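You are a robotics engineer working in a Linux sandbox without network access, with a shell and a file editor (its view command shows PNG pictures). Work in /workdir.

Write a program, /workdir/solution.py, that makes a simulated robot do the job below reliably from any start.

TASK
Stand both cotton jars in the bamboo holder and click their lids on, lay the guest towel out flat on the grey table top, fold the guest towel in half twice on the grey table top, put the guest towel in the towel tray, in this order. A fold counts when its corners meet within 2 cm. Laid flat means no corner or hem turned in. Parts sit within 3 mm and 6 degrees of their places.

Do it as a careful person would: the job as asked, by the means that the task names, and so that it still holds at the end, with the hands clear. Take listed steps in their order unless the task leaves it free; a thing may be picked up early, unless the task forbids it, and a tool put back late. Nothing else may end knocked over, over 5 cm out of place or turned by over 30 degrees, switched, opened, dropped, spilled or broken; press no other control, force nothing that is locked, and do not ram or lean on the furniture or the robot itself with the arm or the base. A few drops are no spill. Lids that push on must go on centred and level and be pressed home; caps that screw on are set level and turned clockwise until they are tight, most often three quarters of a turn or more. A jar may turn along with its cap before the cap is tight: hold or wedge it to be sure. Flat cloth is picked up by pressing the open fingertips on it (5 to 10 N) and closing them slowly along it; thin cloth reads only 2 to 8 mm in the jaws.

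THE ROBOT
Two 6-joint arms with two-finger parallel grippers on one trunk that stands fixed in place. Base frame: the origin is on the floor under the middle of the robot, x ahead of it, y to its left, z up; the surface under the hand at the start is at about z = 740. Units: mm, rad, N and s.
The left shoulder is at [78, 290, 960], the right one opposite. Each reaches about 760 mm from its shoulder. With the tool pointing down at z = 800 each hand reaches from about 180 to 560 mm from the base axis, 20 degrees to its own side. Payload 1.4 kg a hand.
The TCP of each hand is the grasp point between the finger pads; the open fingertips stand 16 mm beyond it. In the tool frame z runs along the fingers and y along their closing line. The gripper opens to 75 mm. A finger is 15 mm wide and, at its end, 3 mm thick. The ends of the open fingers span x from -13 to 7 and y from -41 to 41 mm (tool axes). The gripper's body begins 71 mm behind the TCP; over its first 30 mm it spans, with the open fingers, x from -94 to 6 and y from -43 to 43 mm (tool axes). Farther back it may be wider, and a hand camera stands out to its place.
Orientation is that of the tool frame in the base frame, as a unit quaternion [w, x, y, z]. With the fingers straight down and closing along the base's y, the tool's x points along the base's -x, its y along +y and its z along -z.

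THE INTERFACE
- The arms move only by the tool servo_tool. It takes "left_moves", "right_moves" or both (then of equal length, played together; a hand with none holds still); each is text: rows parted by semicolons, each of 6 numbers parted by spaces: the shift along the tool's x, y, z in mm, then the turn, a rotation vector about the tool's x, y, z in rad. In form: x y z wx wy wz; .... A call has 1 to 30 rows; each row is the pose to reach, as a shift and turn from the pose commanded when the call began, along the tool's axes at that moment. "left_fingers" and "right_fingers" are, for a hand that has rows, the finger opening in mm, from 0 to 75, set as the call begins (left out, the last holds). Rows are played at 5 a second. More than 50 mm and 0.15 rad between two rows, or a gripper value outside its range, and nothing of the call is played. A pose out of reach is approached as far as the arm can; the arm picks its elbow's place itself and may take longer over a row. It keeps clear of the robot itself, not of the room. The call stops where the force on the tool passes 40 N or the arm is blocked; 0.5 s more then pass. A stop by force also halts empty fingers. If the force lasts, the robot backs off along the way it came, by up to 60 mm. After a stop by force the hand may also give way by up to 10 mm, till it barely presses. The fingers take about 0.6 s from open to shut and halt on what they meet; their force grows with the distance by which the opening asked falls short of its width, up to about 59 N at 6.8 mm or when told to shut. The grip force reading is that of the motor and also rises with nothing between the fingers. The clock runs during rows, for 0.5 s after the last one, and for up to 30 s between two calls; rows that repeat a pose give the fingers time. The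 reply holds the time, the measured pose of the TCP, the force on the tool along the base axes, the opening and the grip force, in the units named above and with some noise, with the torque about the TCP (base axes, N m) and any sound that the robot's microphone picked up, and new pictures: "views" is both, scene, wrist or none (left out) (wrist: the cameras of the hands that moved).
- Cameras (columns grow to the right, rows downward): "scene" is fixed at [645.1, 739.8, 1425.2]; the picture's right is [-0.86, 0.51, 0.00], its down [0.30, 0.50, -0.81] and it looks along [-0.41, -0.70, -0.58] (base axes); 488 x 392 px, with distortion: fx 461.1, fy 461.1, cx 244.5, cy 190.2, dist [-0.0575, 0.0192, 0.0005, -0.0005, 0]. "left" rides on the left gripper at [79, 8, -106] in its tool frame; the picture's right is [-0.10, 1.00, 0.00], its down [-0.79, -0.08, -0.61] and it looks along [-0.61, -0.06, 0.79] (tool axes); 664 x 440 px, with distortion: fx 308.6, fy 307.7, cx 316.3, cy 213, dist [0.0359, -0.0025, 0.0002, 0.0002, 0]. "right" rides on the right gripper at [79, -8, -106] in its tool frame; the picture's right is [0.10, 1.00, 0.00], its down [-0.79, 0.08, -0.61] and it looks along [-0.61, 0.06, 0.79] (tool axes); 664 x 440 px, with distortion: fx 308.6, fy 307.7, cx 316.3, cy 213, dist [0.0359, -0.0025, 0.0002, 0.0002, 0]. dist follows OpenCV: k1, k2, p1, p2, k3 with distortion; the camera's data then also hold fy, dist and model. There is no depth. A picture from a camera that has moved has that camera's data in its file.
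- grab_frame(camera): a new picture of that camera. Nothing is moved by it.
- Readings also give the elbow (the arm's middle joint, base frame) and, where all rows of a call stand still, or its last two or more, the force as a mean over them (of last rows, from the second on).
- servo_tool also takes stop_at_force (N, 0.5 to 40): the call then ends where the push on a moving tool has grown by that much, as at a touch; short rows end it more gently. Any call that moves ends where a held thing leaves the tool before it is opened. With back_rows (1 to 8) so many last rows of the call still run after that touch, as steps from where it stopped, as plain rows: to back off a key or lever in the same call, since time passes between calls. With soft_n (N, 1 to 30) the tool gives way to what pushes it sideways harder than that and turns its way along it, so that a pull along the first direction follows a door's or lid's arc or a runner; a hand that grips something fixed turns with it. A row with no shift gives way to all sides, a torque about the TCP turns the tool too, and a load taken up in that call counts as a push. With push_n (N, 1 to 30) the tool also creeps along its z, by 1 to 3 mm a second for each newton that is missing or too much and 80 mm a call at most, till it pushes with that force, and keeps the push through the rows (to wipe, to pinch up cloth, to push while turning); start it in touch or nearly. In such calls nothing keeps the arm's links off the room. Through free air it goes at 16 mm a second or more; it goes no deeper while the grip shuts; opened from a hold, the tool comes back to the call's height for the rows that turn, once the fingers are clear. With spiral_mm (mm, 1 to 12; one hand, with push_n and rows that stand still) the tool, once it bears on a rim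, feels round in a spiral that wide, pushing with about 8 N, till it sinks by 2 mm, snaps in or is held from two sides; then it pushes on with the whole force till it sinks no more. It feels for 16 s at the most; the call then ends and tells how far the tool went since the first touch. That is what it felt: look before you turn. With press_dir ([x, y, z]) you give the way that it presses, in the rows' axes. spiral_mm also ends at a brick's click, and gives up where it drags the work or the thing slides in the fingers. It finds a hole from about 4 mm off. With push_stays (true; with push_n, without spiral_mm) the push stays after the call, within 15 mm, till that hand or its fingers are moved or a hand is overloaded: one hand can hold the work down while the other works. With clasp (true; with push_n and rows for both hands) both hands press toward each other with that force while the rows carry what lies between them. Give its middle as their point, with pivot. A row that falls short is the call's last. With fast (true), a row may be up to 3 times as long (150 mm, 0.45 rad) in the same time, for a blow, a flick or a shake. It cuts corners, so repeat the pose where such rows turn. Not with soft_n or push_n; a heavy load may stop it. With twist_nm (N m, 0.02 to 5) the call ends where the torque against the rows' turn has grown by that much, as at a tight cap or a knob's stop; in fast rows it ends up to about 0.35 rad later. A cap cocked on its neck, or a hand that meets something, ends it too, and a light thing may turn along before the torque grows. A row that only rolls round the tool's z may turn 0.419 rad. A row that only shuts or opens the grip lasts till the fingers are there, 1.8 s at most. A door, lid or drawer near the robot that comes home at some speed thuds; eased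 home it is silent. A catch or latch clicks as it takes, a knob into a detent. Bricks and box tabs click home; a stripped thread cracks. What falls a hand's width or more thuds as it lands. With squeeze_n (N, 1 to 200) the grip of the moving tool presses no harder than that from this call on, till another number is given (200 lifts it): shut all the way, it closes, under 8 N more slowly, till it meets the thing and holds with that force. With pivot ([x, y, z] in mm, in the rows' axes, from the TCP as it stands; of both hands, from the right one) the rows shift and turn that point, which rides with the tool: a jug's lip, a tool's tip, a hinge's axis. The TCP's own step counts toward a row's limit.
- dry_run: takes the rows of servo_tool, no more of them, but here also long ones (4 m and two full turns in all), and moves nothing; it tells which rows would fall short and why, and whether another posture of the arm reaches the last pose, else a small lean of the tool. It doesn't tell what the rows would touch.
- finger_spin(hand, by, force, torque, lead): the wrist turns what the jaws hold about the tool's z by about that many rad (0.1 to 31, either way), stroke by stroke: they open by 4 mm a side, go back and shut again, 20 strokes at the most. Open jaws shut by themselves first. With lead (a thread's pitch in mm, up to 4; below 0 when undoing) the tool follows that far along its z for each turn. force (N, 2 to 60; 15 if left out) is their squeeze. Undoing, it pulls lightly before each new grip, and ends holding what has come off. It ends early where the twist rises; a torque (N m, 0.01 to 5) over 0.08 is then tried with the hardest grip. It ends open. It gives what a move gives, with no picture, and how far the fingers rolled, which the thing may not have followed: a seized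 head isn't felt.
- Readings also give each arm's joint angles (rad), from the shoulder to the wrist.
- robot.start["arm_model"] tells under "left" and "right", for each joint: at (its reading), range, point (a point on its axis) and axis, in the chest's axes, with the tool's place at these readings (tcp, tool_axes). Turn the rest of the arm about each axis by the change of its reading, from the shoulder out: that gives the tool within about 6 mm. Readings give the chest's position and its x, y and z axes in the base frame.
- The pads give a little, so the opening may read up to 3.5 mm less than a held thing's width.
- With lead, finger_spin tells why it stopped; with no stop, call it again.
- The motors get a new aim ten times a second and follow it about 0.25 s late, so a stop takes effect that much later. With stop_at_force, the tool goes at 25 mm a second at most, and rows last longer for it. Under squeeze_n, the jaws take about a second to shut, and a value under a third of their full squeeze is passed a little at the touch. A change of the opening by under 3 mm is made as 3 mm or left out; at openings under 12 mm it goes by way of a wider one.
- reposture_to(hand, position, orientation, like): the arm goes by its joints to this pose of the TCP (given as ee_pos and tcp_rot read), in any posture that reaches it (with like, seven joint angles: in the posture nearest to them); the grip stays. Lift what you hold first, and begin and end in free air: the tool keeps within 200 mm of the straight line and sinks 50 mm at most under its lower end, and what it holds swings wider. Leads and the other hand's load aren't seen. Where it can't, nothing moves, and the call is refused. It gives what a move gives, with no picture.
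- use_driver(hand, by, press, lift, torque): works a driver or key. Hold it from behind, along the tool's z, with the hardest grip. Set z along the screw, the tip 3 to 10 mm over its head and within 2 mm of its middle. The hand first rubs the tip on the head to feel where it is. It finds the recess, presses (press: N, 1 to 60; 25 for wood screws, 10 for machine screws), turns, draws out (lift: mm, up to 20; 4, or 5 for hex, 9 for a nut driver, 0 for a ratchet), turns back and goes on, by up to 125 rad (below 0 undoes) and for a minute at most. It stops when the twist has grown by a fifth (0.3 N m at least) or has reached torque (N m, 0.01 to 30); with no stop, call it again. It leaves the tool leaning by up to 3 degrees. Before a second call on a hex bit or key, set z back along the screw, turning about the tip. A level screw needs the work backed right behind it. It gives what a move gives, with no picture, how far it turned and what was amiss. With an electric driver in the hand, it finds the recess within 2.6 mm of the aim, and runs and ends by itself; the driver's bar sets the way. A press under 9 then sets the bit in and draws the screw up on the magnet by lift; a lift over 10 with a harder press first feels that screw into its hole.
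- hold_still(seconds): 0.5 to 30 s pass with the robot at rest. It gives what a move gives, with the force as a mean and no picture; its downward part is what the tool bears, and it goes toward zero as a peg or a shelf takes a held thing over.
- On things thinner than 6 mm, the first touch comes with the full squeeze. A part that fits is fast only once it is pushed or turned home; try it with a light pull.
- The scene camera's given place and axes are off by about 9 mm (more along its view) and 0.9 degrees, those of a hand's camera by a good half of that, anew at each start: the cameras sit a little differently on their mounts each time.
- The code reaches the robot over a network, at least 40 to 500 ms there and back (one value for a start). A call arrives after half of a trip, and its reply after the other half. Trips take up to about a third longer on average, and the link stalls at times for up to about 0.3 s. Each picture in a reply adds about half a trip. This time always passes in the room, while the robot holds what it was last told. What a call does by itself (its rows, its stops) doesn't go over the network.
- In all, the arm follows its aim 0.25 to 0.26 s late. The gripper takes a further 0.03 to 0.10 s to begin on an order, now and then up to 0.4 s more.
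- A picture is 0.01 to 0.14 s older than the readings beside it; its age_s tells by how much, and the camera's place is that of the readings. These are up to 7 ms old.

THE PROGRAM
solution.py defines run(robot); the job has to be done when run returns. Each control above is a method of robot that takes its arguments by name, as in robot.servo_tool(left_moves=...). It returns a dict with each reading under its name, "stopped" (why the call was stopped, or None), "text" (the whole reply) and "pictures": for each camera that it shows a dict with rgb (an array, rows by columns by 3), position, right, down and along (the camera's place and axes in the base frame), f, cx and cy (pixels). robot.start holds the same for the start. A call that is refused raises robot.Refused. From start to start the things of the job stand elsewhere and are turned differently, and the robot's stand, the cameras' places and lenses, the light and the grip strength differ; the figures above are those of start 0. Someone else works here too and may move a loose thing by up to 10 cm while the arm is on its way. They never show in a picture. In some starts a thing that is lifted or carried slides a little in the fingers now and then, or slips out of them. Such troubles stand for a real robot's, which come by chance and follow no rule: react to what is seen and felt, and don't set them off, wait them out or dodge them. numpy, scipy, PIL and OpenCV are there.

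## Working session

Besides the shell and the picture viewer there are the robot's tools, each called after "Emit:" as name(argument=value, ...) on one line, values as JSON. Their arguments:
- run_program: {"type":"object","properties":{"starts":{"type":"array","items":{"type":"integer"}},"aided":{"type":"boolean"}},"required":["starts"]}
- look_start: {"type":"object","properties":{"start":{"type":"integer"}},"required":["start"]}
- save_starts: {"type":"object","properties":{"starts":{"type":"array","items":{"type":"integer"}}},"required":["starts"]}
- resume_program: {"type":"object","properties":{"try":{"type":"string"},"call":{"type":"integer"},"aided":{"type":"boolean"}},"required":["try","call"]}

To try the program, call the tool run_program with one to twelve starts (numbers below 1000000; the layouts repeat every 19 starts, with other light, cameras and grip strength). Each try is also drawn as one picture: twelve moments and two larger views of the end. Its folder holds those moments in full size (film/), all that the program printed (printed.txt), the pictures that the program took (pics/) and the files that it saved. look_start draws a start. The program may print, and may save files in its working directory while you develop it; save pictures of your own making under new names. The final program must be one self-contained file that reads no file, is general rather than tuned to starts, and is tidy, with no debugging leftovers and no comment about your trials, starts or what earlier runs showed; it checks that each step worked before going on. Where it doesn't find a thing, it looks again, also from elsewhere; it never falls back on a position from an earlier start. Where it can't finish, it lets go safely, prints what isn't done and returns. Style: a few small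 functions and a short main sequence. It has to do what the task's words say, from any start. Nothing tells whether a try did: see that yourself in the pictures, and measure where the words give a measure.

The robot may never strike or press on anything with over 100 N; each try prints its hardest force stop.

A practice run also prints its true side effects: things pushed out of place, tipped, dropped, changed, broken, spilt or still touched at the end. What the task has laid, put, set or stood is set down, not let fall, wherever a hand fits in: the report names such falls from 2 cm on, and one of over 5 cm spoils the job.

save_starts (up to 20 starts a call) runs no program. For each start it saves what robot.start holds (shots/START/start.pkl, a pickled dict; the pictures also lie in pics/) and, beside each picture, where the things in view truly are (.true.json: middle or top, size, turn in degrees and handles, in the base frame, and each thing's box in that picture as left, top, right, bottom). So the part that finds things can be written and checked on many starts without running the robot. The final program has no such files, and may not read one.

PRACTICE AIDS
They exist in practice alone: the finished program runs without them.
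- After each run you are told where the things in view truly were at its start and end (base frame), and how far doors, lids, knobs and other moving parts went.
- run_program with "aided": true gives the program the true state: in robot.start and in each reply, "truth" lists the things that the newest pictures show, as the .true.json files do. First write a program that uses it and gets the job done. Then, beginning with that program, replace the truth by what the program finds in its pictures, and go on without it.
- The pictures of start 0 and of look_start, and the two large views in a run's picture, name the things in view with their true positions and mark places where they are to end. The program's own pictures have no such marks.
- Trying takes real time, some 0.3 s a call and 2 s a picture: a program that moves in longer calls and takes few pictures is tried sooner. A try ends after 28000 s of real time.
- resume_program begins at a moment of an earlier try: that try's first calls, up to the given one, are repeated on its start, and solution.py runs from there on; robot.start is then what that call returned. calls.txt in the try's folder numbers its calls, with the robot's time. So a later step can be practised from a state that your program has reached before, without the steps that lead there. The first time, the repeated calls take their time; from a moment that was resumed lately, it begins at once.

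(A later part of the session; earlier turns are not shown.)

```bash
cd /workdir; cat src/p6_towel.py
```

```text
# ---------------------------------------------------------------- seeing the towel

LONG, SHORT = 412.0, 290.0
Corner = namedtuple("Corner", "flaw place inward")


def line_through(points):
    """The middle and direction of some points, and how far they stray from that line."""
    middle = points.mean(0)
    _, spread, axes = np.linalg.svd(points - middle, full_matrices=False)
    return middle, axes[0] * np.sign(axes[0] @ (points[-1] - points[0])), spread[1] / np.sqrt(len(points))


def crossing(point, direction, other, other_direction):
    return point + direction * ((other - point) @ left_of(other_direction)) / (direction @ left_of(other_direction))


class Cloth:
    """The towel's outline, anticlockwise in steps of 2 mm, as some views show it at a height over the table."""

    def __init__(self, views, near, height=3):
        self.views, self.grid = views, Grid(near, 480, 2)
        votes = evidence(views, "teal", self.grid, TABLE + height)
        self.teal = cv2.morphologyEx((votes > 0).astype(np.uint8), cv2.MORPH_OPEN, np.ones((3, 3), np.uint8))
        rims = [rim[::-1, 0] * self.grid.cell + self.grid.places[0, 0]
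                for rim in cv2.findContours(self.teal, cv2.RETR_EXTERNAL, cv2.CHAIN_APPROX_NONE)[0] if len(rim) > 40]
        if not rims:
            raise Failed("the towel is not to be seen")
        rim = max(rims, key=lambda rim: len(rim) - length(rim - near[:2]).min())
        rim = gaussian_filter1d(rim.astype(float), 1.2, axis=0, mode="wrap")
        run = np.r_[0, np.cumsum(length(np.roll(rim, -1, 0) - rim))]
        self.outline = np.stack([np.interp(np.arange(0, run[-1], 2), run[:-1], v, period=run[-1]) for v in rim.T], -1)
        self.middle = self.outline.mean(0)
        self.share = cv2.contourArea(self.outline.astype(np.float32)) / (LONG * SHORT)
        self.hidden = self.grid.read(cv2.dilate((votes == 0).astype(np.float32), np.ones((9, 9))), self.outline) > 0

    @cached_property
    def corners(self):
        """The places where the outline turns between two straight legs, those most like a towel's corner first."""
        outline = self.outline
        before, after = (unit(sign * (np.roll(outline, -18 * sign, 0) - outline)) for sign in (-1, 1))
        bend = np.arctan2((left_of(before) * after).sum(1), (before * after).sum(1))
        corners = []
        for at in np.flatnonzero((bend == maximum_filter1d(bend, 25, mode="wrap")) & (bend > 0.7)):
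            if np.take(self.hidden, at + np.arange(-10, 11), mode="wrap").any():
                continue
            legs = (at + np.array([np.arange(-30, -3), np.arange(4, 31)])) % len(outline)
            (one, coming, stray), (other, going, stray_too) = (line_through(outline[leg[~self.hidden[leg]]]) for leg in legs)
            angle = np.arctan2(left_of(coming) @ going, coming @ going)
            if 0.6 < angle < 2.7:
                place = crossing(one, coming, other, going)
                flaw = 3 * abs(angle - np.pi / 2) + stray + stray_too + 0.25 * length(outline - place).min()
                corners.append(Corner(flaw, place, unit(going - coming)))
        return sorted(corners, key=by_first)

    def corner_near(self, place, reach, flaw=np.inf):
        near = [corner for corner in self.corners if length(corner.place - place) < reach and corner.flaw < flaw]
        return min(near, key=lambda corner: length(corner.place - place), default=None)

    def corner_at(self, place, axes, stretch=(10, 45)):
        """Where two edges meet near a place, given the two ways into the cloth.

        The second edge is taken at a stretch of it, by the distances from the corner; None if that is not seen.
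        """
        facing = left_of(unit(np.roll(self.outline, -3, 0) - np.roll(self.outline, 3, 0))) @ axes.T
        for more, edge in itertools.product((45, 0, 0), (0, 1)):
            off, along = ((self.outline - place) @ axes[[edge, 1 - edge]].T).T
            first, last = stretch if edge else (10, 45)
            on = ~self.hidden & (facing[:, edge] > 0.7) & (abs(off) < 48) & (along > first) & (along < last + more)
            if on.sum() >= 3:
                place = place + np.median(off[on]) * axes[edge]
        return place if on.sum() >= 3 else None

    def box(self, away):
        """The corners of the tightest rectangle round the towel: far left, far right, near left, near right."""
        box = cv2.boxPoints(cv2.minAreaRect(self.outline.astype(np.float32))).astype(float)
        box = box[np.argsort(-box @ away)]
        return np.vstack([pair[np.argsort(-pair @ left_of(away))] for pair in (box[:2], box[2:])])

    @cached_property
    def creases(self):
        """How much darker each cell is than those round it, as along the edge of a layer that lies on another."""
        total, weight = 0.0, 1e-6
        for view in self.views:
            light, seen = view.from_above(view.layers["light"], self.grid, TABLE + 8)
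            total, weight = total + (1 - light / (cv2.GaussianBlur(light, (0, 0), 3) + 0.01)) * seen**4, weight + seen**4
        return total / weight

    def edge_shows(self, start, direction):
        """How plainly an edge, begun at a corner about along a direction, goes on over other cloth."""
        inner, best = cv2.erode(self.teal, np.ones((13, 13), np.uint8)), 0.0
        for angle in heading(direction) + np.linspace(-0.2, 0.2, 21):
            line = start + np.arange(40, 300, 2)[:, None] * toward(angle)
            line = line[self.grid.read(inner, line) > 0.5][:40]
            if len(line) > 20:
                best = max(best, np.median(self.grid.read(self.creases, line)))
        return best


def look_at(scene, places, distance):
    """Views of {arm: place}, at once where the arms leave each other room."""
    poses = {arm: scene.viewpoint(arm, at_height(place, TABLE), distance) for arm, place in places.items()}
    poses = {arm: pose for arm, pose in poses.items() if pose is not None}
    if len(poses) == 2 and apart(poses) > 10:
        return scene.look(poses, room=90, fingers=75)
    views = []
    for arm, pose in poses.items():
        other = scene.rig.other(arm)
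        if not holds(other):
            scene.park(other)
        if apart({arm: pose, other: None}) > 0:
            views += scene.look({arm: pose}, room=90, fingers=75)
    return views


def see_towel(scene, near, height=3):
    """Look at the towel with the free hands, from place to place, till all of its outline has been seen."""
    arms, tried = [arm for arm in scene.rig.arms if not holds(arm)], [near + 1000]
    aside = left_of(unit(near)) * 88 * (len(arms) - 1)
    views = look_at(scene, {arm: near + arm.side * aside for arm in arms}, 420)
    for _ in range(7):
        cloth = Cloth(views, near, height)
        hidden = cloth.outline[cloth.hidden]
        hidden = hidden[length(hidden[:, None] - tried).min(1, initial=99) > 70]
        if len(arms) == 1:
            hidden = hidden[length(hidden - scene.rig.other(arms[0]).place[:2]) > 230]
        if not len(hidden):
            break
        tried.append(hidden[(length(hidden[:, None] - hidden) < 120).sum(1).argmax()])
        place = tried[-1] + 20 * unit(tried[-1] - cloth.middle)
        views += look_at(scene, {min(arms, key=lambda arm: arm.distance(place)): place}, 400)
    SHOW(views, cloth)
    return cloth


def find_towel(scene, near):
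    """Look for the towel where it should be, then in the tray and all over the table."""
    for place in [near, scene.one("tray").place[:2], (420, 0), (380, 300), (380, -300), (600, 150), (600, -150)]:
        with suppress(Failed):
            cloth = see_towel(scene, np.array(place, float))
            if cloth.share > 0.1:
                return cloth
    raise Failed("the towel is not to be found")


# ---------------------------------------------------------------- gripping and carrying cloth

CLOTH_TILTS = np.radians([0, 6, 12, -8, 18, -16, 24, -24, 30, 36, 42, 47, 54, 60, 67, 75, 82, 90])
PINCH_INSET, PINCH_OPENING, CLOTH_SQUEEZE = 45.0, 60, 40
# A pinch of one layer reads less than this, and the edge of all four more than that.
ONE_LAYER, FOUR_LAYERS = 6.8, 8.3
# To take so many layers by their edge: how far from it and how high they are pinned, the openings, the most roll,
# the force on the table (a fingertip that is pressed hard sticks, so long sweeps are light), and the edge's height.
BITES = {1: (20, 3.3, [38, 0], 0.1, 13, 3), 2: (35, 6.1, [52, 39, 26, 0], 0.3, 7, 11),
         4: (45, 13, [66, 52, 39, 27, 0], 0.66, 8, 14)}
# A grip shuts in steps, each with its pose and opening. One on an edge has the hand's yaw and tilt, that edge's
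# place and height, the way into the cloth, and the way and distance from the nearer corner.
Grip = namedtuple("Grip", "cost poses openings force yaw tilt edge height inward aside", defaults=[None] * 9)
NO_GRIP = Grip(np.inf)


def fingertips(pose):
    return carry(pose, [-4.6 * np.tanh(10 * pose[2, 0]), 0, 16])


def tips_at(place, rotation):
    return frame(place - fingertips(frame(rotation=rotation)), rotation)


def holds(arm):
    return 1.2 < arm.opening < 25


def apart(poses):
    """How much room there is to spare between the two arms at {arm: pose, or None as it stands}."""
    one, other = (arm.body(pose) for arm, pose in poses.items())
    return length(one[:, None] - other).min() - 138


def possible(scene, arm, pose, opening=10):
    """Whether a pose is in reach and has room; the fingertips may be on the table or in the tray."""
    tray = scene.one("tray")
    within = outside("tray", carry(inverse(tray.pose), fingertips(pose))) < -8 - opening / 2
    return arm.slack(pose) > 0.06 and scene.room(arm, shifted(pose, 12 * UP), opening, [tray] * int(within)) > 9


def carrying(scene, arm, place, grip=None):
    """The most upright pose with the shut fingertips at a place; an edge that they hold is kept level if it can be."""
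    bearing = arm.bearing(place)
    spin = 0 if grip is None else grip.yaw - bearing

    def cost(lean):
        slant = 0 if grip is None else abs(np.sin(lean[0]) * np.cos(spin - lean[1]) - np.sin(grip.tilt))
        return abs(lean[0]) + abs(lean[1]) / 6 + 2 * slant

    leans = sorted(itertools.product(CLOTH_TILTS, (0, 0.5, -0.5, 1, -1, 1.5, -1.5)), key=cost)
    poses = (tips_at(place, aimed(bearing + swerve, tilt, spin - swerve)) for tilt, swerve in leans)
    return next((pose for pose in poses if possible(scene, arm, pose)), None)


def leaned(scene, arm, pose, back, angles, opening=10):
    """A pose turned about its fingertips, so that they point against a direction, by the first angle that is possible."""
    poses = (tips_at(fingertips(pose), turn(at_height(angle * left_of(back), 0)) @ pose[:3, :3]) for angle in angles)
    return next((pose for pose in poses if possible(scene, arm, pose, opening)), None)


def slant(grip, pose):
    """How far from level the edge is that a grip has taken, with the hand at a pose."""
    return np.inf if pose is None else abs(np.arcsin(pose[2, 0]) + grip.tilt)


def plan_pinch(scene, arm, place, height=1):
    """The easiest way to pinch up the top layer at a place."""
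    best = NO_GRIP
    for swerve in sorted(np.radians(np.arange(-75, 76, 15)), key=abs):
        if abs(swerve) >= best.cost:
            break
        poses = (tips_at(at_height(place, TABLE + height), aimed(arm.bearing(place) + swerve, tilt)) for tilt in CLOTH_TILTS)
        pose = next((pose for pose in poses if possible(scene, arm, pose, PINCH_OPENING)), None)
        if pose is not None:
            cost = abs(swerve) + 2 * np.arccos(-pose[2, 2]) ** 2
            best = min(best, Grip(cost, [pose, pose], [PINCH_OPENING, 0], 9), key=by_first)
    return best


def plan_bite(scene, arm, corner, aside, inward, layers):
    """The ways to take cloth by its edge, beside a corner, most upright first.

    The inner finger pins the cloth, and the hand rolls so that the outer one sweeps along the table and under it.
    """
    (bite, rise, openings, most, force, height), edge = BITES[layers], corner + aside
    pin = at_height(edge + bite * inward, TABLE - 1.5 + rise)
    widths = np.maximum(openings, 2.7 * layers)
    rolls = np.arcsin(np.minimum(rise / widths, most))
    sides = sorted((left_of(inward), -left_of(inward)), key=lambda side: -side @ toward(arm.bearing(edge)))
    for tilt, side in itertools.product(CLOTH_TILTS[:12], sides):
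        poses = (tips_at(pin - width / 2 * at_height(np.cos(roll) * inward, np.sin(roll)),
                         turn(at_height(-roll * left_of(inward), 0)) @ aimed(heading(side), tilt))
                 for width, roll in zip(widths, rolls))
        grip = Grip(abs(tilt), list(poses), openings, force, heading(side), tilt, edge, height, inward, aside)
        if fits(scene, arm, grip):
            yield grip


def fits(scene, arm, grip):
    return all(possible(scene, arm, grip.poses[step], max(10, grip.openings[step])) for step in (0, -1))


def aim_again(view, grip):
    """A grip on an edge, moved to where a close view shows that edge and its corner; None if they aren't there."""
    corner, inset = grip.edge - grip.aside, length(grip.aside)
    seen = Cloth([view], grip.edge, grip.height).corner_at(corner, np.array([unit(grip.aside), grip.inward]),
                                                           (inset - 8, inset + 8))
    DBG("aim", view.arm.name, seen is not None and np.array([unit(grip.aside), grip.inward]) @ (seen - corner), "corner", corner)
    if seen is None:
        return None
    return grip._replace(poses=[shifted(pose, at_height(seen - corner, 0)) for pose in grip.poses])


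def touch_down(scene, poses, force, heights=(25, 12, 6, 2)):
    """Lower the fingertips to {arm: pose} and press; tell how much higher than that they come to rest."""
    scene.rig.move({arm: [shifted(pose, z * UP) for z in heights] for arm, pose in poses.items()}, 22, touching=True)
    scene.rig.move({arm: [arm.pressing(shifted(arm.pose, -2 * UP), force)] for arm in poses}, step=6, touching=True)
    return {arm: UP * (fingertips(arm.pose) - fingertips(pose)) for arm, pose in poses.items()}


def grasp(scene, grips):
    """Press the open fingertips down at {arm: grip}, shut them and lift a little; tell whether all hold cloth."""
    rig, first, overs = scene.rig, next(iter(grips.values())), {}
    for arm, grip in grips.items():
        poses = [raised(backed(grip.poses[0], back), grip.poses[0][2, 3] + 100) for back in (45, 90, 0)]
        overs[arm] = next((pose for pose in poses if possible(scene, arm, pose, grip.openings[0])), poses[-1])
    scene.go(overs, room=80, fingers=first.openings[0])
    if first.edge is not None:
        grips = {view.arm: aim_again(view, grips[view.arm]) for view in rig.views(*grips)}
        if any(grip is None for grip in grips.values()):
            return False
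    rest = touch_down(scene, {arm: grip.poses[0] for arm, grip in grips.items()}, first.force if first.edge is None else 9)
    for step, opening in list(enumerate(first.openings))[1:]:
< truncated lines 282-596 >
... first fold sets it back by so much at the end
# that will be lifted, and forward by so much at the other.
SET_BACK, SET_FORWARD = 18, 10
# The folded towel is drawn by its closed end. Its tail, which stays on the ground, is so long from its middle, and is
# swung round so far beyond the tray's middle. The hand's stances: how far ahead of that tail, how high, how far it leans.
TAIL, PIVOT, OVER = 25, 60, 0.15
RISE = [(128, 60, 0.66), (90, 112, 0.5)]
SINK = [(90, 118, 0.5), (112, 66, 0.66), (122, 28, 0.66)]
Move = namedtuple("Move", "cost arm grip goal")
# The corner where the four layers lie free, and the ways from there along the hems and along the open end.
OpenCorner = namedtuple("OpenCorner", "place axes")


def corner_again(view, place, axes, height):
    """Where a corner is now, as one view shows it near where it should be; None if it isn't there."""
    seen = Cloth([view], place, height).corner_at(place, np.array(axes))
    DBG("again", view.arm.name, place, seen is not None and np.array(axes) @ (seen - place))
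    return seen


def plan_folds(scene, corners):
    """The grips for the first fold; None if that or any later step is out of reach."""
    away = left_of(unit(corners[3] - corners[2]))
    goals = {arm: [at_height(end - arm.side * GRIP_INSET * left_of(away) + deep * away, TABLE + height)
                   for deep, height in ((0, FIRST.top), (SHORT - FIRST.draw, 14))]
             for arm, end in zip(scene.rig.arms, corners[2:])}
    grips = plan_hem(scene, corners[2:], goals, away)
    return grips if grips and plan_second_fold(scene, corners[2:] + (SHORT - FIRST.draw) * away) else None


def fold_once(scene, corners):
    """Lift the near hem, which draws the far one nearer, and lay it on that; tell whether it got there."""
    arms, grips = scene.rig.arms, plan_folds(scene, corners)
    if not grasp(scene, grips):
        return False
    bring(scene, {arm: [at_height(grip.edge, TABLE + FIRST.top)] for arm, grip in grips.items()}, grips, step=18)
    far = corners[:2] + FIRST.draw * unit(corners[2:] - corners[:2])
    for stage in FIRST.stages:
        DBG("stage", TRUE(*arms))
        along = unit(far[1] - far[0])
        far = [corner_again(view, place, (view.arm.side * along, -left_of(along)), 3)
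               for view, place in zip(scene.rig.views(*arms), far)]
        if any(place is None for place in far):
            return False
        along = unit(far[1] - far[0])
        goals = [end + (arm.side * FIRST.inset + shift) * along - in_jaws(arm) * left_of(along)
                 for arm, end, shift in zip(arms, far, (-SET_FORWARD, -SET_BACK))]
        bring(scene, {arm: [at_height(goal - short * left_of(along), TABLE + height) for short, height in stage]
                      for arm, goal in zip(arms, goals)}, grips, step=15)
    DBG("over", TRUE(*arms))
    brought = all(holds(arm) for arm in arms)
    curls = {arm: tips_at(at_height(goal + (in_jaws(arm) - 12) * left_of(along), TABLE + 6), arm.aim[:3, :3])
             for arm, goal in zip(arms, goals)}
    release(scene, *arms)
    if brought:
        pat(scene, curls)
    return brought


def in_jaws(arm):
    """How much of a hem lies beyond the fingertips; it is more when they hold it doubled."""
    return 11 if arm.opening < 3 else 28


def plan_second_fold(scene, ends):
    """The easiest way to lay a strip's right end on its left one, given the ends of its hems."""
    along, plans = unit(ends[0] - ends[1]), []
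    across, goal = left_of(along), ends[0] - SECOND.draw * along
    for arm in scene.rig.arms if plan_drag(scene, closed_end(OpenCorner(goal, np.array([-along, across])))) else ():
        for grip in itertools.islice(plan_bite(scene, arm, ends[1], SECOND.inset * across, along, 2), 5):
            top, end = (carrying(scene, arm, at_height(place + grip.aside, TABLE + height), grip)
                        for place, height in ((ends[1] + 40 * along, SECOND.top), (goal - 22 * along, 24)))
            if top is None or end is None:
                break
            plans.append(Move(np.arccos(-end[2, 2]) + 2 * slant(grip, end), arm, grip, goal))
    return min(plans, key=by_first, default=None)


def fold_again(scene, ends):
    """Lay the right end of the folded towel on its left one; tell whether it got there."""
    plan = plan_second_fold(scene, ends)
    if plan is None:
        DBG("no second fold")
        return False
    rig, (_, arm, grip, goal) = scene.rig, plan
    scene.park(rig.other(arm))
    if not grasp(scene, {arm: grip}):
        return False
    bring(scene, {arm: [at_height(grip.edge + ahead * grip.inward, TABLE + height)
                        for ahead, height in ((25, 100), (40, SECOND.top))]}, {arm: grip}, step=18)
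    for stage in SECOND.stages:
        DBG("stage", arm.opening, TRUE(arm))
        seen = corner_again(rig.views(arm)[0], goal, (-grip.inward, unit(grip.aside)), 11)
        goal = goal if seen is None else seen
        bring(scene, {arm: [at_height(goal + WING * grip.aside - short * grip.inward, TABLE + height)
                            for short, height in stage]}, {arm: grip}, step=15)
    DBG("over", arm.opening, TRUE(arm), 'lean %.0f' % np.degrees(np.arccos(-arm.pose[2, 2])))
    brought = holds(arm)
    rig.stay([arm], 3, fingers=28)
    rig.move({arm: [shifted(arm.aim, at_height(0.4 * up * grip.inward, up)) for up in (15, 35, 70)]}, step=10)
    return brought


def neat(cloth, away, size):
    """The corners of the rectangle round the folded towel, if it fills that and has about a size."""
    box = cloth.box(away)
    sides = np.sort(length(box[0] - box[1:3]))[::-1]
    fill = cloth.share * LONG * SHORT / sides.prod()
    DBG("box", box.round().tolist(), sides, "fill %.2f" % fill, REL(away))
    return box if fill > 0.82 and (abs(sides - size) < [24, 19]).all() else None


def open_corner(box, toward_it):
    """That corner of the rectangle round the folded towel which lies most in a direction."""
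    at = (box @ toward_it).argmax()
    return OpenCorner(box[at], unit(box[np.argsort(-length(box - box[at]))[1:3]] - box[at]))


def fold_twice(scene, station, corners):
    """Fold the flat towel twice, looking at each fold; tell its open corner, if there is one, and whether it is neat."""
    if not fold_once(scene, corners):
        return None, False
    DBG("FOLD1")
    strip = neat(see_towel(scene, corners[2:].mean(0) + 115 * station.away, 8), station.away, STRIP)
    if strip is None or not fold_again(scene, strip[:2]):
        return None, False
    DBG("FOLD2")
    cloth = see_towel(scene, strip.mean(0), 12)
    corner = open_corner(cloth.box(station.away), station.away + left_of(station.away))
    CLOSE(corner)
    return corner, neat(cloth, station.away, PACKET) is not None


def towing(scene, arm, grip, tail, way, stance):
    """The hand's pose when it draws the folded towel a way, with the towel's tail at a place; None if out of reach."""
    ahead, height, lean = stance
    turned = grip._replace(yaw=grip.yaw + way - heading(-grip.inward))
    pose = carrying(scene, arm, at_height(tail + ahead * toward(way), TABLE + height), turned)
    return pose if pose is None else leaned(scene, arm, pose, toward(way), np.linspace(lean, 0, 4))


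def into_tray(scene, arm, grip):
    """The hand's poses that draw the folded towel over the tray's rim, swing it lengthwise and lay it down."""
    tray = scene.one("tray")
    lie = min((tray.pose[:2, 1], -tray.pose[:2, 1]), key=lambda lie: lie @ (tray.place - arm.foot)[:2])
    start, end = grip.edge + (PACKET[0] - TAIL) * grip.inward, tray.place[:2] - PIVOT * lie
    first, second, third = np.unwrap([heading(-grip.inward), heading(end - start), heading(lie)])
    steps = [(start, first, stance) for stance in RISE]
    steps += [(tail, second, RISE[-1]) for tail in np.linspace(start, end, 4)]
    steps += [(end, way, RISE[-1]) for way in np.linspace(second, third + OVER * np.sign(third - second), 6)[1:]]
    steps += [(end, third, stance) for stance in SINK]
    way = [towing(scene, arm, grip, *step) for step in steps]
    return None if any(pose is None for pose in way) else way


def plan_drag(scene, corner):
    """The hand and grip that take the folded towel by its closed end, and their way into the tray."""
    inward, across = corner.axes
    arm = min(scene.rig.arms, key=lambda arm: arm.distance(scene.one("tray").place))
    for grip in itertools.islice(plan_bite(scene, arm, corner.place, PACKET[1] / 2 * across, inward, 4), 4):
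        way = into_tray(scene, arm, grip)
        if way:
            return Move(grip.cost, arm, grip, way)
    return None


def slip_out(scene, arm, pose):
    """Let go of an edge at a pose: open with the lower finger kept still, and draw the fingers back."""
    pose = shifted(pose, 11 * pose[:3, 1] * np.sign(pose[2, 1]))
    scene.rig.move({arm: [pose]}, rest=2, fingers=32)
    scene.rig.move({arm: [backed(pose, 50), shifted(backed(pose, 70), 20 * UP)]}, step=10)


def put_away(scene, corner):
    """Draw the folded towel into the tray; tell its open corner, and whether it lies within the rim and still neat."""
    rig, tray = scene.rig, scene.one("tray")
    scene.search(tray)
    plan = plan_drag(scene, closed_end(corner))
    if plan is None:
        DBG("no drag")
        return corner, False
    _, arm, grip, way = plan
    scene.park(rig.other(arm))
    if not (grasp(scene, {arm: grip}) or grasp(scene, {arm: grip})):
        return corner, False
    DBG('leans', [int(np.degrees(np.arcsin(p[2, 1]))) for p in way], REL())
    rig.move({arm: way[:-3]}, step=12)
    DBG("swung", arm.opening, REL())
    rig.move({arm: way[-3:]}, step=10)
    DBG("down", arm.opening, REL())
    slip_out(scene, arm, way[-1])
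    DBG("TRAY")
    cloth = see_towel(scene, tray.place[:2], 18)
    beyond = outside("tray", carry(inverse(tray.pose), np.insert(cloth.outline, 2, 0, -1))).max()
    outward = unit(tray.place - fingertips(way[-1]))[:2]
    corner = open_corner(cloth.box(outward), outward - left_of(outward))
    DBG("beyond", beyond, "middle", carry(inverse(tray.pose), at_height(cloth.box(outward).mean(0), 0))[:2], "turn", np.degrees(np.arcsin(corner.axes[0] @ tray.pose[:2, 0])))
    CLOSE(corner)
    return corner, neat(cloth, outward, PACKET) is not None and beyond < 0


def closed_end(corner):
    along, across = corner.axes
    return OpenCorner(corner.place + PACKET[0] * along, np.array([-along, across]))


def do_towel(scene):
    """Flatten and fold the towel and put it in the tray, beginning anew wherever a step comes out wrong."""
    heap = scene.one("towel")
    scene.things.remove(heap)
    near, corner = heap.place[:2], None
    for _ in range(8):
        station = find_station(scene)
        corner, good = fold_twice(scene, station, lay_flat(scene, station, near, corner))
        if good:
            corner, good = put_away(scene, corner)
        if good and ENOUGH():
            return
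        near = station.middle
    raise Failed("the towel would not fold neatly")


# ---------------------------------------------------------------- making room

SHIFTS = [at_height(distance * toward(angle), 0) for distance in range(20, 201, 15) for angle in np.arange(18) * np.pi / 9]


def footprint(thing):
    steps = np.linspace(-0.5, 0.5, 9)
    return carry(thing.pose, np.array(list(itertools.product(steps, steps, [0]))) * (*KINDS[thing.kind].size, 0))


def handles(scene, thing, arm, tilt):
    """Poses and openings with which a hand holds the tray by its rim, or the holder by a jar that stands in it."""
    if thing.kind == "tray":
        rims = carry(thing.pose, [(112, 0, 14), (-112, 0, 14), (0, 142, 14), (0, -142, 14)])
        return [(tips_at(rim, aimed(heading(rim - thing.place) + spin, tilt)), 30)
                for rim in rims for spin in (np.pi / 2, -np.pi / 2)]
    return [(hand_on(JARS[0], place, arm.bearing(place) + swerve, tilt), 68)
            for swerve in (0, 0.4, -0.4, 0.8, -0.8) for place in pockets(scene)]


def slide(scene, thing, goal):
    """Slide the tray or the holder along the table toward a pose; tell whether a hand could get at it."""
    rig, change = scene.rig, goal @ inverse(thing.pose)
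    for tilt, arm in itertools.product(TILTS, sorted(rig.arms, key=lambda arm: arm.distance(thing.place))):
        for pose, opening in handles(scene, thing, arm, tilt):
            shift = carry(change, pose[:3, 3]) - pose[:3, 3]
            if length(shift) < 0.9 * length(goal[:3, 3] - thing.place):
                continue
            held = [one for one in scene.things if outside(one.kind, carry(inverse(one.pose), pose[:3, 3])) < 12]
            poses = [backed(end, back) for end in (pose, shifted(pose, shift)) for back in (0, 45, 90)]
            if min(arm.slack(one) for one in poses) < 0.1 or min(
                    scene.room(arm, one, opening, held if k < 3 else scene.things) for k, one in enumerate(poses)) < 8:
                continue
            DBG("slide", thing.kind, shift, arm.name, np.degrees(tilt))
            scene.park(rig.other(arm))
            scene.go({arm: poses[2]}, room=40, fingers=opening)
            if not rig.move({arm: [backed(pose, back) for back in (45, 20, 8, 3, 0)]}, 12):
                rig.stay([arm], 6, fingers=0, squeeze_n=SQUEEZE)
                rig.move({arm: [poses[3]]}, step=6, rest=1)
                scene.moved(thing, shifted(thing.pose, at_height(arm.place - pose[:3, 3], 0)))
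                rig.stay([arm], 4, fingers=opening)
            rig.move({arm: [backed(arm.pose, 45), backed(arm.pose, 90)]}, 20)
            return True
    return False


def slide_clear(scene, thing, clear):
    """Slide a thing the shortest free way, till a measure of its footprint's room is met."""
    own = [thing] + scene.all(*LOOSE)
    for _ in range(3):
        points = footprint(thing)
        if clear(points) > -15:
            return
        room, margin = min(15, scene.gap(points, own)), min(130, scene.inside_table(points).min())
        if not any(slide(scene, thing, shifted(thing.pose, shift)) for shift in SHIFTS if clear(points + shift) > 0
                   and scene.inside_table(points + shift).min() >= margin and scene.gap(points + shift, own) >= room):
            return
        scene.search(thing)


def make_room(scene):
    """Draw the tray out from under the robot's platform, and the holder off the place where the towel is to lie."""
    slide_clear(scene, scene.one("tray"), lambda points: scene.stand_gap(points + 88 * UP) - 10)
    station = find_station(scene, holder_yields=True)
    slide_clear(scene, scene.one("holder"), lambda points: clearance(station, points) - 42)


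def put_back(scene, homes):
    """Slide back to {thing: pose} what has been moved aside."""
    for thing, home in homes.items():
        for _ in range(3):
            if length(footprint(Thing(thing.kind, home)) - footprint(thing)).max() > 35:
                scene.search(thing)
                if slide(scene, thing, home):
                    scene.search(thing)
```

```bash
cd /workdir; sed -n 280,600p src/p6_towel.py
```

```text
    rest = touch_down(scene, {arm: grip.poses[0] for arm, grip in grips.items()}, first.force if first.edge is None else 9)
    for step, opening in list(enumerate(first.openings))[1:]:
        ways = {arm: [arm.pressing(shifted(grip.poses[step], rest[arm]), grip.force)] for arm, grip in grips.items()}
        if rig.move(ways, 10 if len(first.openings) == 2 else 7, rest=0 if opening else 4, fingers=opening, squeeze_n=CLOTH_SQUEEZE, touching=True):
            DBG("JAM", step, str(rig.reply["stopped"])[:70])
            rig.move(ways, rest=4, fingers=opening, touching=True)
    rig.move({arm: [shifted(grip.poses[-1], 25 * UP)] for arm, grip in grips.items()}, step=12)
    DBG("lifted", *["%s tilt %.0f rest %.0f op %.1f" % (a.name, np.degrees(np.arccos(-g.poses[0][2, 2])), rest[a][2], a.opening) for a, g in grips.items()], TRUE(*grips))
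    return all(holds(arm) for arm in grips)


def smooth_out(scene, arm, pose, openings, onward=np.zeros(2)):
    """Undo a pinch: press down at a pose and open step by step, so that the fingertips spread the ridge again."""
    pose = shifted(pose, touch_down(scene, {arm: pose}, 9, (6, 0))[arm])
    for opening in openings:
        scene.rig.move({arm: [arm.pressing(shifted(pose, at_height(onward * (opening - 16), 0)), 9)]},
                       step=7, rest=1, fingers=opening, touching=True)
    lift_off(scene, arm)


def pinch(scene, grips, most):
    """Pinch up cloth: harder if a hand comes up empty; lightly and crosswise if it reads more than it should."""
    grasp(scene, grips)
    for arm, grip in grips.items():
        if arm.opening > most:
            smooth_out(scene, arm, shifted(grip.poses[0], 5 * UP), (30, PINCH_OPENING))
            turned = tips_at(fingertips(grip.poses[0]) + 3 * UP, grip.poses[0][:3, :3] @ about_z(np.pi / 2 * arm.side))
            pose = turned if possible(scene, arm, turned, 45) else grip.poses[0]
            grasp(scene, {arm: Grip(0, [pose, pose], [45, 0], 5)})
        if not holds(arm):
            grasp(scene, {arm: grip._replace(force=15)})
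    return all(holds(arm) for arm in grips)


def bring(scene, ways, grips=None, step=30, **options):
    """Move the fingertips, with what they hold, in straight lines through {arm: [place, ...]}."""
    ways, poses = {arm: np.vstack([fingertips(arm.aim), way]) for arm, way in ways.items()}, {}
    pieces = int(max(length(np.diff(way, axis=0)).max() for way in ways.values()) / 110) + 1
    for arm, way in ways.items():
        poses[arm] = [arm.aim]
        for place in np.linspace(way[:-1], way[1:], pieces + 1)[1:].swapaxes(0, 1).reshape(-1, 3):
            pose = carrying(scene, arm, place, grips and grips[arm])
            poses[arm].append(poses[arm][-1] if pose is None else pose)
            if pose is None: DBG("no pose", arm.name, place)
    if scene.rig.move({arm: way[1:] for arm, way in poses.items()}, step, **options):
        DBG("STOPPED", NEWS())
        scene.go({arm: way[-1] for arm, way in poses.items()}, step=step)


def lift_off(scene, *arms):
    scene.rig.move({arm: [shifted(arm.pose, 30 * UP), shifted(arm.pose, 75 * UP)] for arm in arms}, step=15)
    DBG("released", TRUE())


def release(scene, *arms, opening=30):
    scene.rig.stay(arms, 3, fingers=opening)
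    lift_off(scene, *arms)


def pat(scene, poses):
    """Press down with the shut fingertips at {arm: pose}, where a grip has left the cloth curled up."""
    scene.go({arm: shifted(pose, 50 * UP) for arm, pose in poses.items()}, fingers=0, rest=1)
    touch_down(scene, poses, 10, (30, 18, 9, 3, 0))
    scene.rig.stay(poses, 2, touching=True)
    lift_off(scene, *poses)


# ---------------------------------------------------------------- laying the towel out

Station = namedtuple("Station", "middle away")
GRIP_INSET = 13.0
# The hands' way when they lay the hanging towel down: how far from the station's middle, and how high.
LAY = np.array([(-215, 312), (-185, 278), (-70, 226), (20, 156), (90, 60), (124, 10)])


def station_points(station, across, deep):
    """A place by its distances to the left of the station's middle and away from the robot."""
    return station.middle + np.multiply.outer(across, left_of(station.away)) + np.multiply.outer(deep, station.away)


def laying_way(station, arm, span):
    places = np.maximum(station_points(station, arm.side * span / 2, LAY[:, 0]), [200, -np.inf])
    return np.c_[places, TABLE + LAY[:, 1]]


def plan_hem(scene, ends, goals, away):
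    """Grips for both hands near the ends of a hem, by which it can be brought to {arm: places}, facing a way."""
    along, grips = unit(ends[1] - ends[0]), {}
    for arm, end in zip(scene.rig.arms, ends):
        for grip in itertools.islice(plan_bite(scene, arm, end, arm.side * GRIP_INSET * along, left_of(along), 1), 4):
            grips[arm] = grip._replace(yaw=grip.yaw + heading(away) - heading(grip.inward))
            if all(carrying(scene, arm, place, grips[arm]) is not None for place in goals[arm]):
                break
        else:
            return None
    return grips


def clearance(station, points):
    """How far some points keep from the towel, as it lies flat at a station."""
    off = points[:, :2] - station.middle
    return np.maximum(abs(off @ left_of(station.away)) - LONG / 2, abs(off @ station.away) - SHORT / 2).min(-1)


def find_station(scene, holder_yields=False):
    """Where on the table the towel can lie flat, with every step of the work in reach."""
    footprints = [footprint(scene.one(kind)) for kind in ("tray", "holder")]
    if holder_yields:
        scene = copy.copy(scene)
        scene.things = scene.all("table", "tray")
    middles, options = Grid((400, -100), 400, 15).places.reshape(-1, 1, 2), []
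    corners = np.array([1, -1, 1, -1]) * LONG / 2, np.array([1, 1, -1, -1]) * SHORT / 2
    feet = np.array([arm.foot[:2] for arm in scene.rig.arms * 2])
    for yaw in np.radians(np.arange(-60, 41, 10)):
        stations = Station(middles, toward(yaw))
        held = station_points(stations, *corners)
        tray, holder = (clearance(stations, points) for points in footprints)
        free = [scene.inside_table(held).min(1) - 5, tray - 42, 22 + holder / 7 if holder_yields else holder - 25]
        near = [np.maximum(held[..., 0] - 245, -held[..., 1] - 520).min(1), (640 - length(held - feet).max(1)) / 4]
        cost = np.log(np.exp(-np.clip(free + near, -200, 200) / 15).sum(0))
        least = np.min(free[:3 - holder_yields], 0)
        options += [(cost[k], Station(middles[k, 0].astype(float), toward(yaw)))
                    for k in np.argsort(cost + 99 * (least < -6))[:12] if least[k] >= -6]
    for cost, station in sorted(options, key=by_first):
        flat = station_points(station, *corners)
        ways = {arm: laying_way(station, arm, LONG - 2 * GRIP_INSET)[[0, -1]] for arm in scene.rig.arms}
        if (all(plan_hem(scene, flat[2:] + off * station.away, ways, station.away) for off in (-10, 20))
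                and plan_folds(scene, flat)):
            DBG("station", -15 * cost, station.middle, np.degrees(heading(station.away)))
            return station
    raise Failed("there is no room on the table to lay the towel out")


def pinch_first(scene, choices, height=1, most=ONE_LAYER):
    """Pinch the towel at the first of some {arm: place} that is in reach and gives a hold."""
    missed = []
    for choice in choices:
        if len(missed) == 3 or any(length(place - other) < 20 for place in choice.values() for other in missed):
            continue
        grips = {arm: plan_pinch(scene, arm, place, height) for arm, place in choice.items()}
        if max(grip.cost for grip in grips.values()) < np.inf:
            poses = {arm: grips[arm].poses[0] if arm in grips else None for arm in scene.rig.arms}
            scene.park(*[arm for arm in poses if arm not in grips and not holds(arm)])
            if apart(poses) < 0:
                continue
            if pinch(scene, grips, most) or len(grips) == 2:
                return all(holds(arm) for arm in grips)
            missed += choice.values()
    return False


def spot_on(corner):
    return corner.place + PINCH_INSET * corner.inward


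def trail(scene, station, arm):
    """Lift the towel by what one hand holds, and draw it out across the station."""
    end = station_points(station, arm.side * (LONG / 2 + 10), -40)
    starts = [station_points(station, -arm.side * across, -40) for across in range(280, -200, -20)]
    start = next(place for place in starts if scene.gap(at_height(place, TABLE)[None]) > 80
                 and carrying(scene, arm, at_height(place, TABLE + 490)) is not None)
    bring(scene, {arm: [at_height((arm.place[:2] + start) / 2, TABLE + 300), at_height(start, TABLE + 490)]}, rest=2)
    bring(scene, {arm: [at_height(end, TABLE + max(40, 490 - length(start - end)))]})
    DBG("trailed", arm.opening, TRUE(arm))


def span_of(arms):
    return length(fingertips(arms[0].pose) - fingertips(arms[1].pose))


def spread(scene, station):
    """Lift the towel by both hands, stretch it between them and lay it down; tell where they let go."""
    arms = scene.rig.arms
    span = max(span_of(arms) - 20, 220)
    bring(scene, {arm: laying_way(station, arm, span)[:1] for arm in arms})
    while span < 490 and span - span_of(arms) < 20 and all(holds(arm) for arm in arms):
        span += 35
        bring(scene, {arm: laying_way(station, arm, span)[:1] for arm in arms}, step=12)
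    span = span_of(arms)
    DBG("taut", span, [a.opening for a in arms], TRUE(*arms))
    bring(scene, {arm: laying_way(station, arm, span) for arm in arms})
    held = np.array([fingertips(arm.pose)[:2] for arm in arms])
    release(scene, *arms, opening=50)
    return held


def likely_corners(cloth, fresh):
    """Places to pinch, the likeliest to be a true corner first; a fresh heap is best taken where it sticks out."""
    def promise(corner):
        return corner.flaw if corner.flaw < 2.5 and not fresh else 15 - length(corner.place - cloth.middle) / 30

    return [spot_on(corner) for corner in sorted(cloth.corners, key=promise)] + [cloth.middle]


def spread_from_heap(scene, station, spots, **options):
    """Hang the towel by one corner, take what then trails last, which is a corner too, and spread it by both."""
    if not pinch_first(scene, [{arm: place} for place in spots
                               for arm in sorted(scene.rig.arms, key=lambda arm: arm.distance(place))], **options):
        return None
    one, two = sorted(scene.rig.arms, key=holds, reverse=True)
    trail(scene, station, one)
    if not holds(one):
        return None
    cloth = see_towel(scene, station_points(station, two.side * 110, -40))
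    corners = sorted(cloth.corners, key=lambda corner: corner.flaw - length(corner.place - one.place[:2]) / 12)
    return spread(scene, station) if pinch_first(scene, [{two: spot_on(corner)} for corner in corners]) else None


def spread_from_peak(scene, station, cloth, held):
    """The towel lies doubled along its diagonal: spread it by the upper free corner and that one's far neighbour."""
    choices = []
    for peak in cloth.corners:
        other = held[length(held - peak.place).argmax()]
        if peak.flaw < 5 and off_segment(peak.place, *held) > 110:
            leg = max((about_z(angle)[:2, :2] @ peak.inward for angle in (-np.pi / 4, np.pi / 4)),
                      key=lambda leg: leg @ (other - peak.place))
            corner = cloth.corner_near(other, 75)
            places = sorted([spot_on(peak), other if corner is None else spot_on(corner)],
                            key=lambda place: -place @ left_of(station.away))
            DBG("peak", peak.place, peak.flaw, "shows %.3f" % cloth.edge_shows(peak.place, leg))
            choices.append((peak.flaw - 200 * cloth.edge_shows(peak.place, leg), dict(zip(scene.rig.arms, places))))
    return spread(scene, station) if pinch_first(scene, [choice for _, choice in sorted(choices, key=by_first)]) else None


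def near_hem(cloth, station):
    """The ends of the towel's near side, if that is long and straight and the towel lies mostly open behind it."""
    box = cloth.box(station.away)
    along = unit(box[3] - box[2])
    course = unit(np.roll(cloth.outline, -3, 0) - np.roll(cloth.outline, 3, 0))
    side = cloth.outline[(course @ along > 0.85) & ((cloth.outline - box[2]) @ left_of(along) < 45)]
    if cloth.share < 0.55 or len(side) < 140 or np.ptp(side @ along) < 325:
        return None
    ends = side[[(side @ along).argmin(), (side @ along).argmax()]]
    corners = [cloth.corner_near(end, 15, 4) for end in ends]
    return np.array([end if corner is None else corner.place for end, corner in zip(ends, corners)])


def spread_from_side(scene, station, ends, inward):
    """Pinch the top layer near both ends of a side, and spread the towel by these."""
    places = [end + 32 * (arm.side * unit(ends[1] - ends[0]) + inward) for arm, end in zip(scene.rig.arms, ends)]
    return spread(scene, station) if pinch_first(scene, [dict(zip(scene.rig.arms, places))]) else None


def spread_from_hem(scene, station, ends):
    """Take the near hem by its ends, let the towel hang out and lay it down again; tell whether it was gripped."""
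    span = length(ends[1] - ends[0]) - 2 * GRIP_INSET
    ways = {arm: laying_way(station, arm, span) for arm in scene.rig.arms}
    grips = plan_hem(scene, ends, {arm: way[[0, -1]] for arm, way in ways.items()}, station.away)
    if grips is None or not (grasp(scene, grips) or any(holds(arm) for arm in grips)):
        return spread_from_side(scene, station, ends, left_of(unit(ends[1] - ends[0]))) is not None
    if all(holds(arm) for arm in grips):
        bring(scene, {arm: way[:1] for arm, way in ways.items()}, grips, rest=2)
        DBG("hanging", HANG(), TRUE(*ways))
        bring(scene, ways, grips)
        release(scene, *ways)
    return True


def flat_corners(cloth, station):
    """The towel's four corners, if it lies flat with its long sides across."""
    corners = [cloth.corner_near(place, 30, 4.5) for place in cloth.box(station.away)]
    if any(corner is None for corner in corners):
        return None
    places = np.array([corner.place for corner in corners])
    sides = length(places[[0, 2, 0, 1]] - places[[1, 3, 2, 3]])
    DBG("sides", sides, "share %.2f" % cloth.share, places.round().tolist())
    return places if cloth.share > 0.94 and (abs(sides - [LONG, LONG, SHORT, SHORT]) < [20, 20, 14, 14]).all() else None


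def hands_off(scene):
    """Set down whatever cloth the hands still hold, and take them off it."""
    arms = [arm for arm in scene.rig.arms if holds(arm)]
    if arms:
        bring(scene, {arm: [at_height(fingertips(arm.pose), TABLE + 30)] for arm in arms})
    arms = [arm for arm in scene.rig.arms if arm.opening < 25]
    if arms:
        release(scene, *arms, opening=50)


def lay_flat(scene, station, near, open_corner=None):
    """Spread the towel till it lies flat where it can be folded, and tell its corners."""
    held, hem_tries = None, 0
    if open_corner is not None:
        spots = [open_corner.place + inset * open_corner.axes.sum(0) for inset in (38, 55)]
        held, near = spread_from_heap(scene, station, spots, height=12, most=11), station.middle
    for count in range(ROUNDS):
        hands_off(scene)
        cloth = find_towel(scene, near); LIMIT()
        corners, ends, strip = flat_corners(cloth, station), near_hem(cloth, station), neat(cloth, station.away, STRIP)
        DBG("ROUND", count, "share %.2f" % cloth.share, "hem", ends is not None and ends.round().tolist())
        if corners is not None and plan_folds(scene, corners):
            return corners
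        if ends is not None and hem_tries < 6:
            held, hem_tries = None, hem_tries + (1 if spread_from_hem(scene, station, ends) else 3)
        elif strip is not None and count % 3 == 0:
            spread_from_side(scene, station, strip[:2], unit(strip[2] - strip[0]))
            held = None
        elif held is not None and length(held[0] - held[1]) > 365:
            spread_from_peak(scene, station, cloth, held)
            held = None
        else:
            held, hem_tries = spread_from_heap(scene, station, likely_corners(cloth, count == 0)), 0
        near = station.middle
    raise Failed("the towel would not lie flat")


# ---------------------------------------------------------------- folding the towel and putting it away

ROUNDS = 40
WING = 0.92
# A fold: how far from its corner the end is held, how high it is lifted, how far that draws the other end
# nearer, and the way down to that end in two stages, each after a look: how far short of it, and how high.
Fold = namedtuple("Fold", "inset top draw stages")
FIRST = Fold(GRIP_INSET, 165, 100, [[(115, 140), (60, 95), (32, 60)], [(10, 30), (0, 14)]])
SECOND = Fold(70, 230, 140, [[(192, 190), (132, 140)], [(77, 85)], [(46, 50), (26, 24)]])
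STRIP, PACKET = (428, 150), (212, 152)
# The inner layer of the second fold comes out longer, so the first fold sets it back by so much at the end
# that will be lifted, and forward by so much at the other.
SET_BACK, SET_FORWARD = 18, 10
# The folded towel is drawn by its closed end. Its tail, which stays on the ground, is so long from its middle, and is
# swung round so far beyond the tray's middle. The hand's stances: how far ahead of that tail, how high, how far it leans.
```

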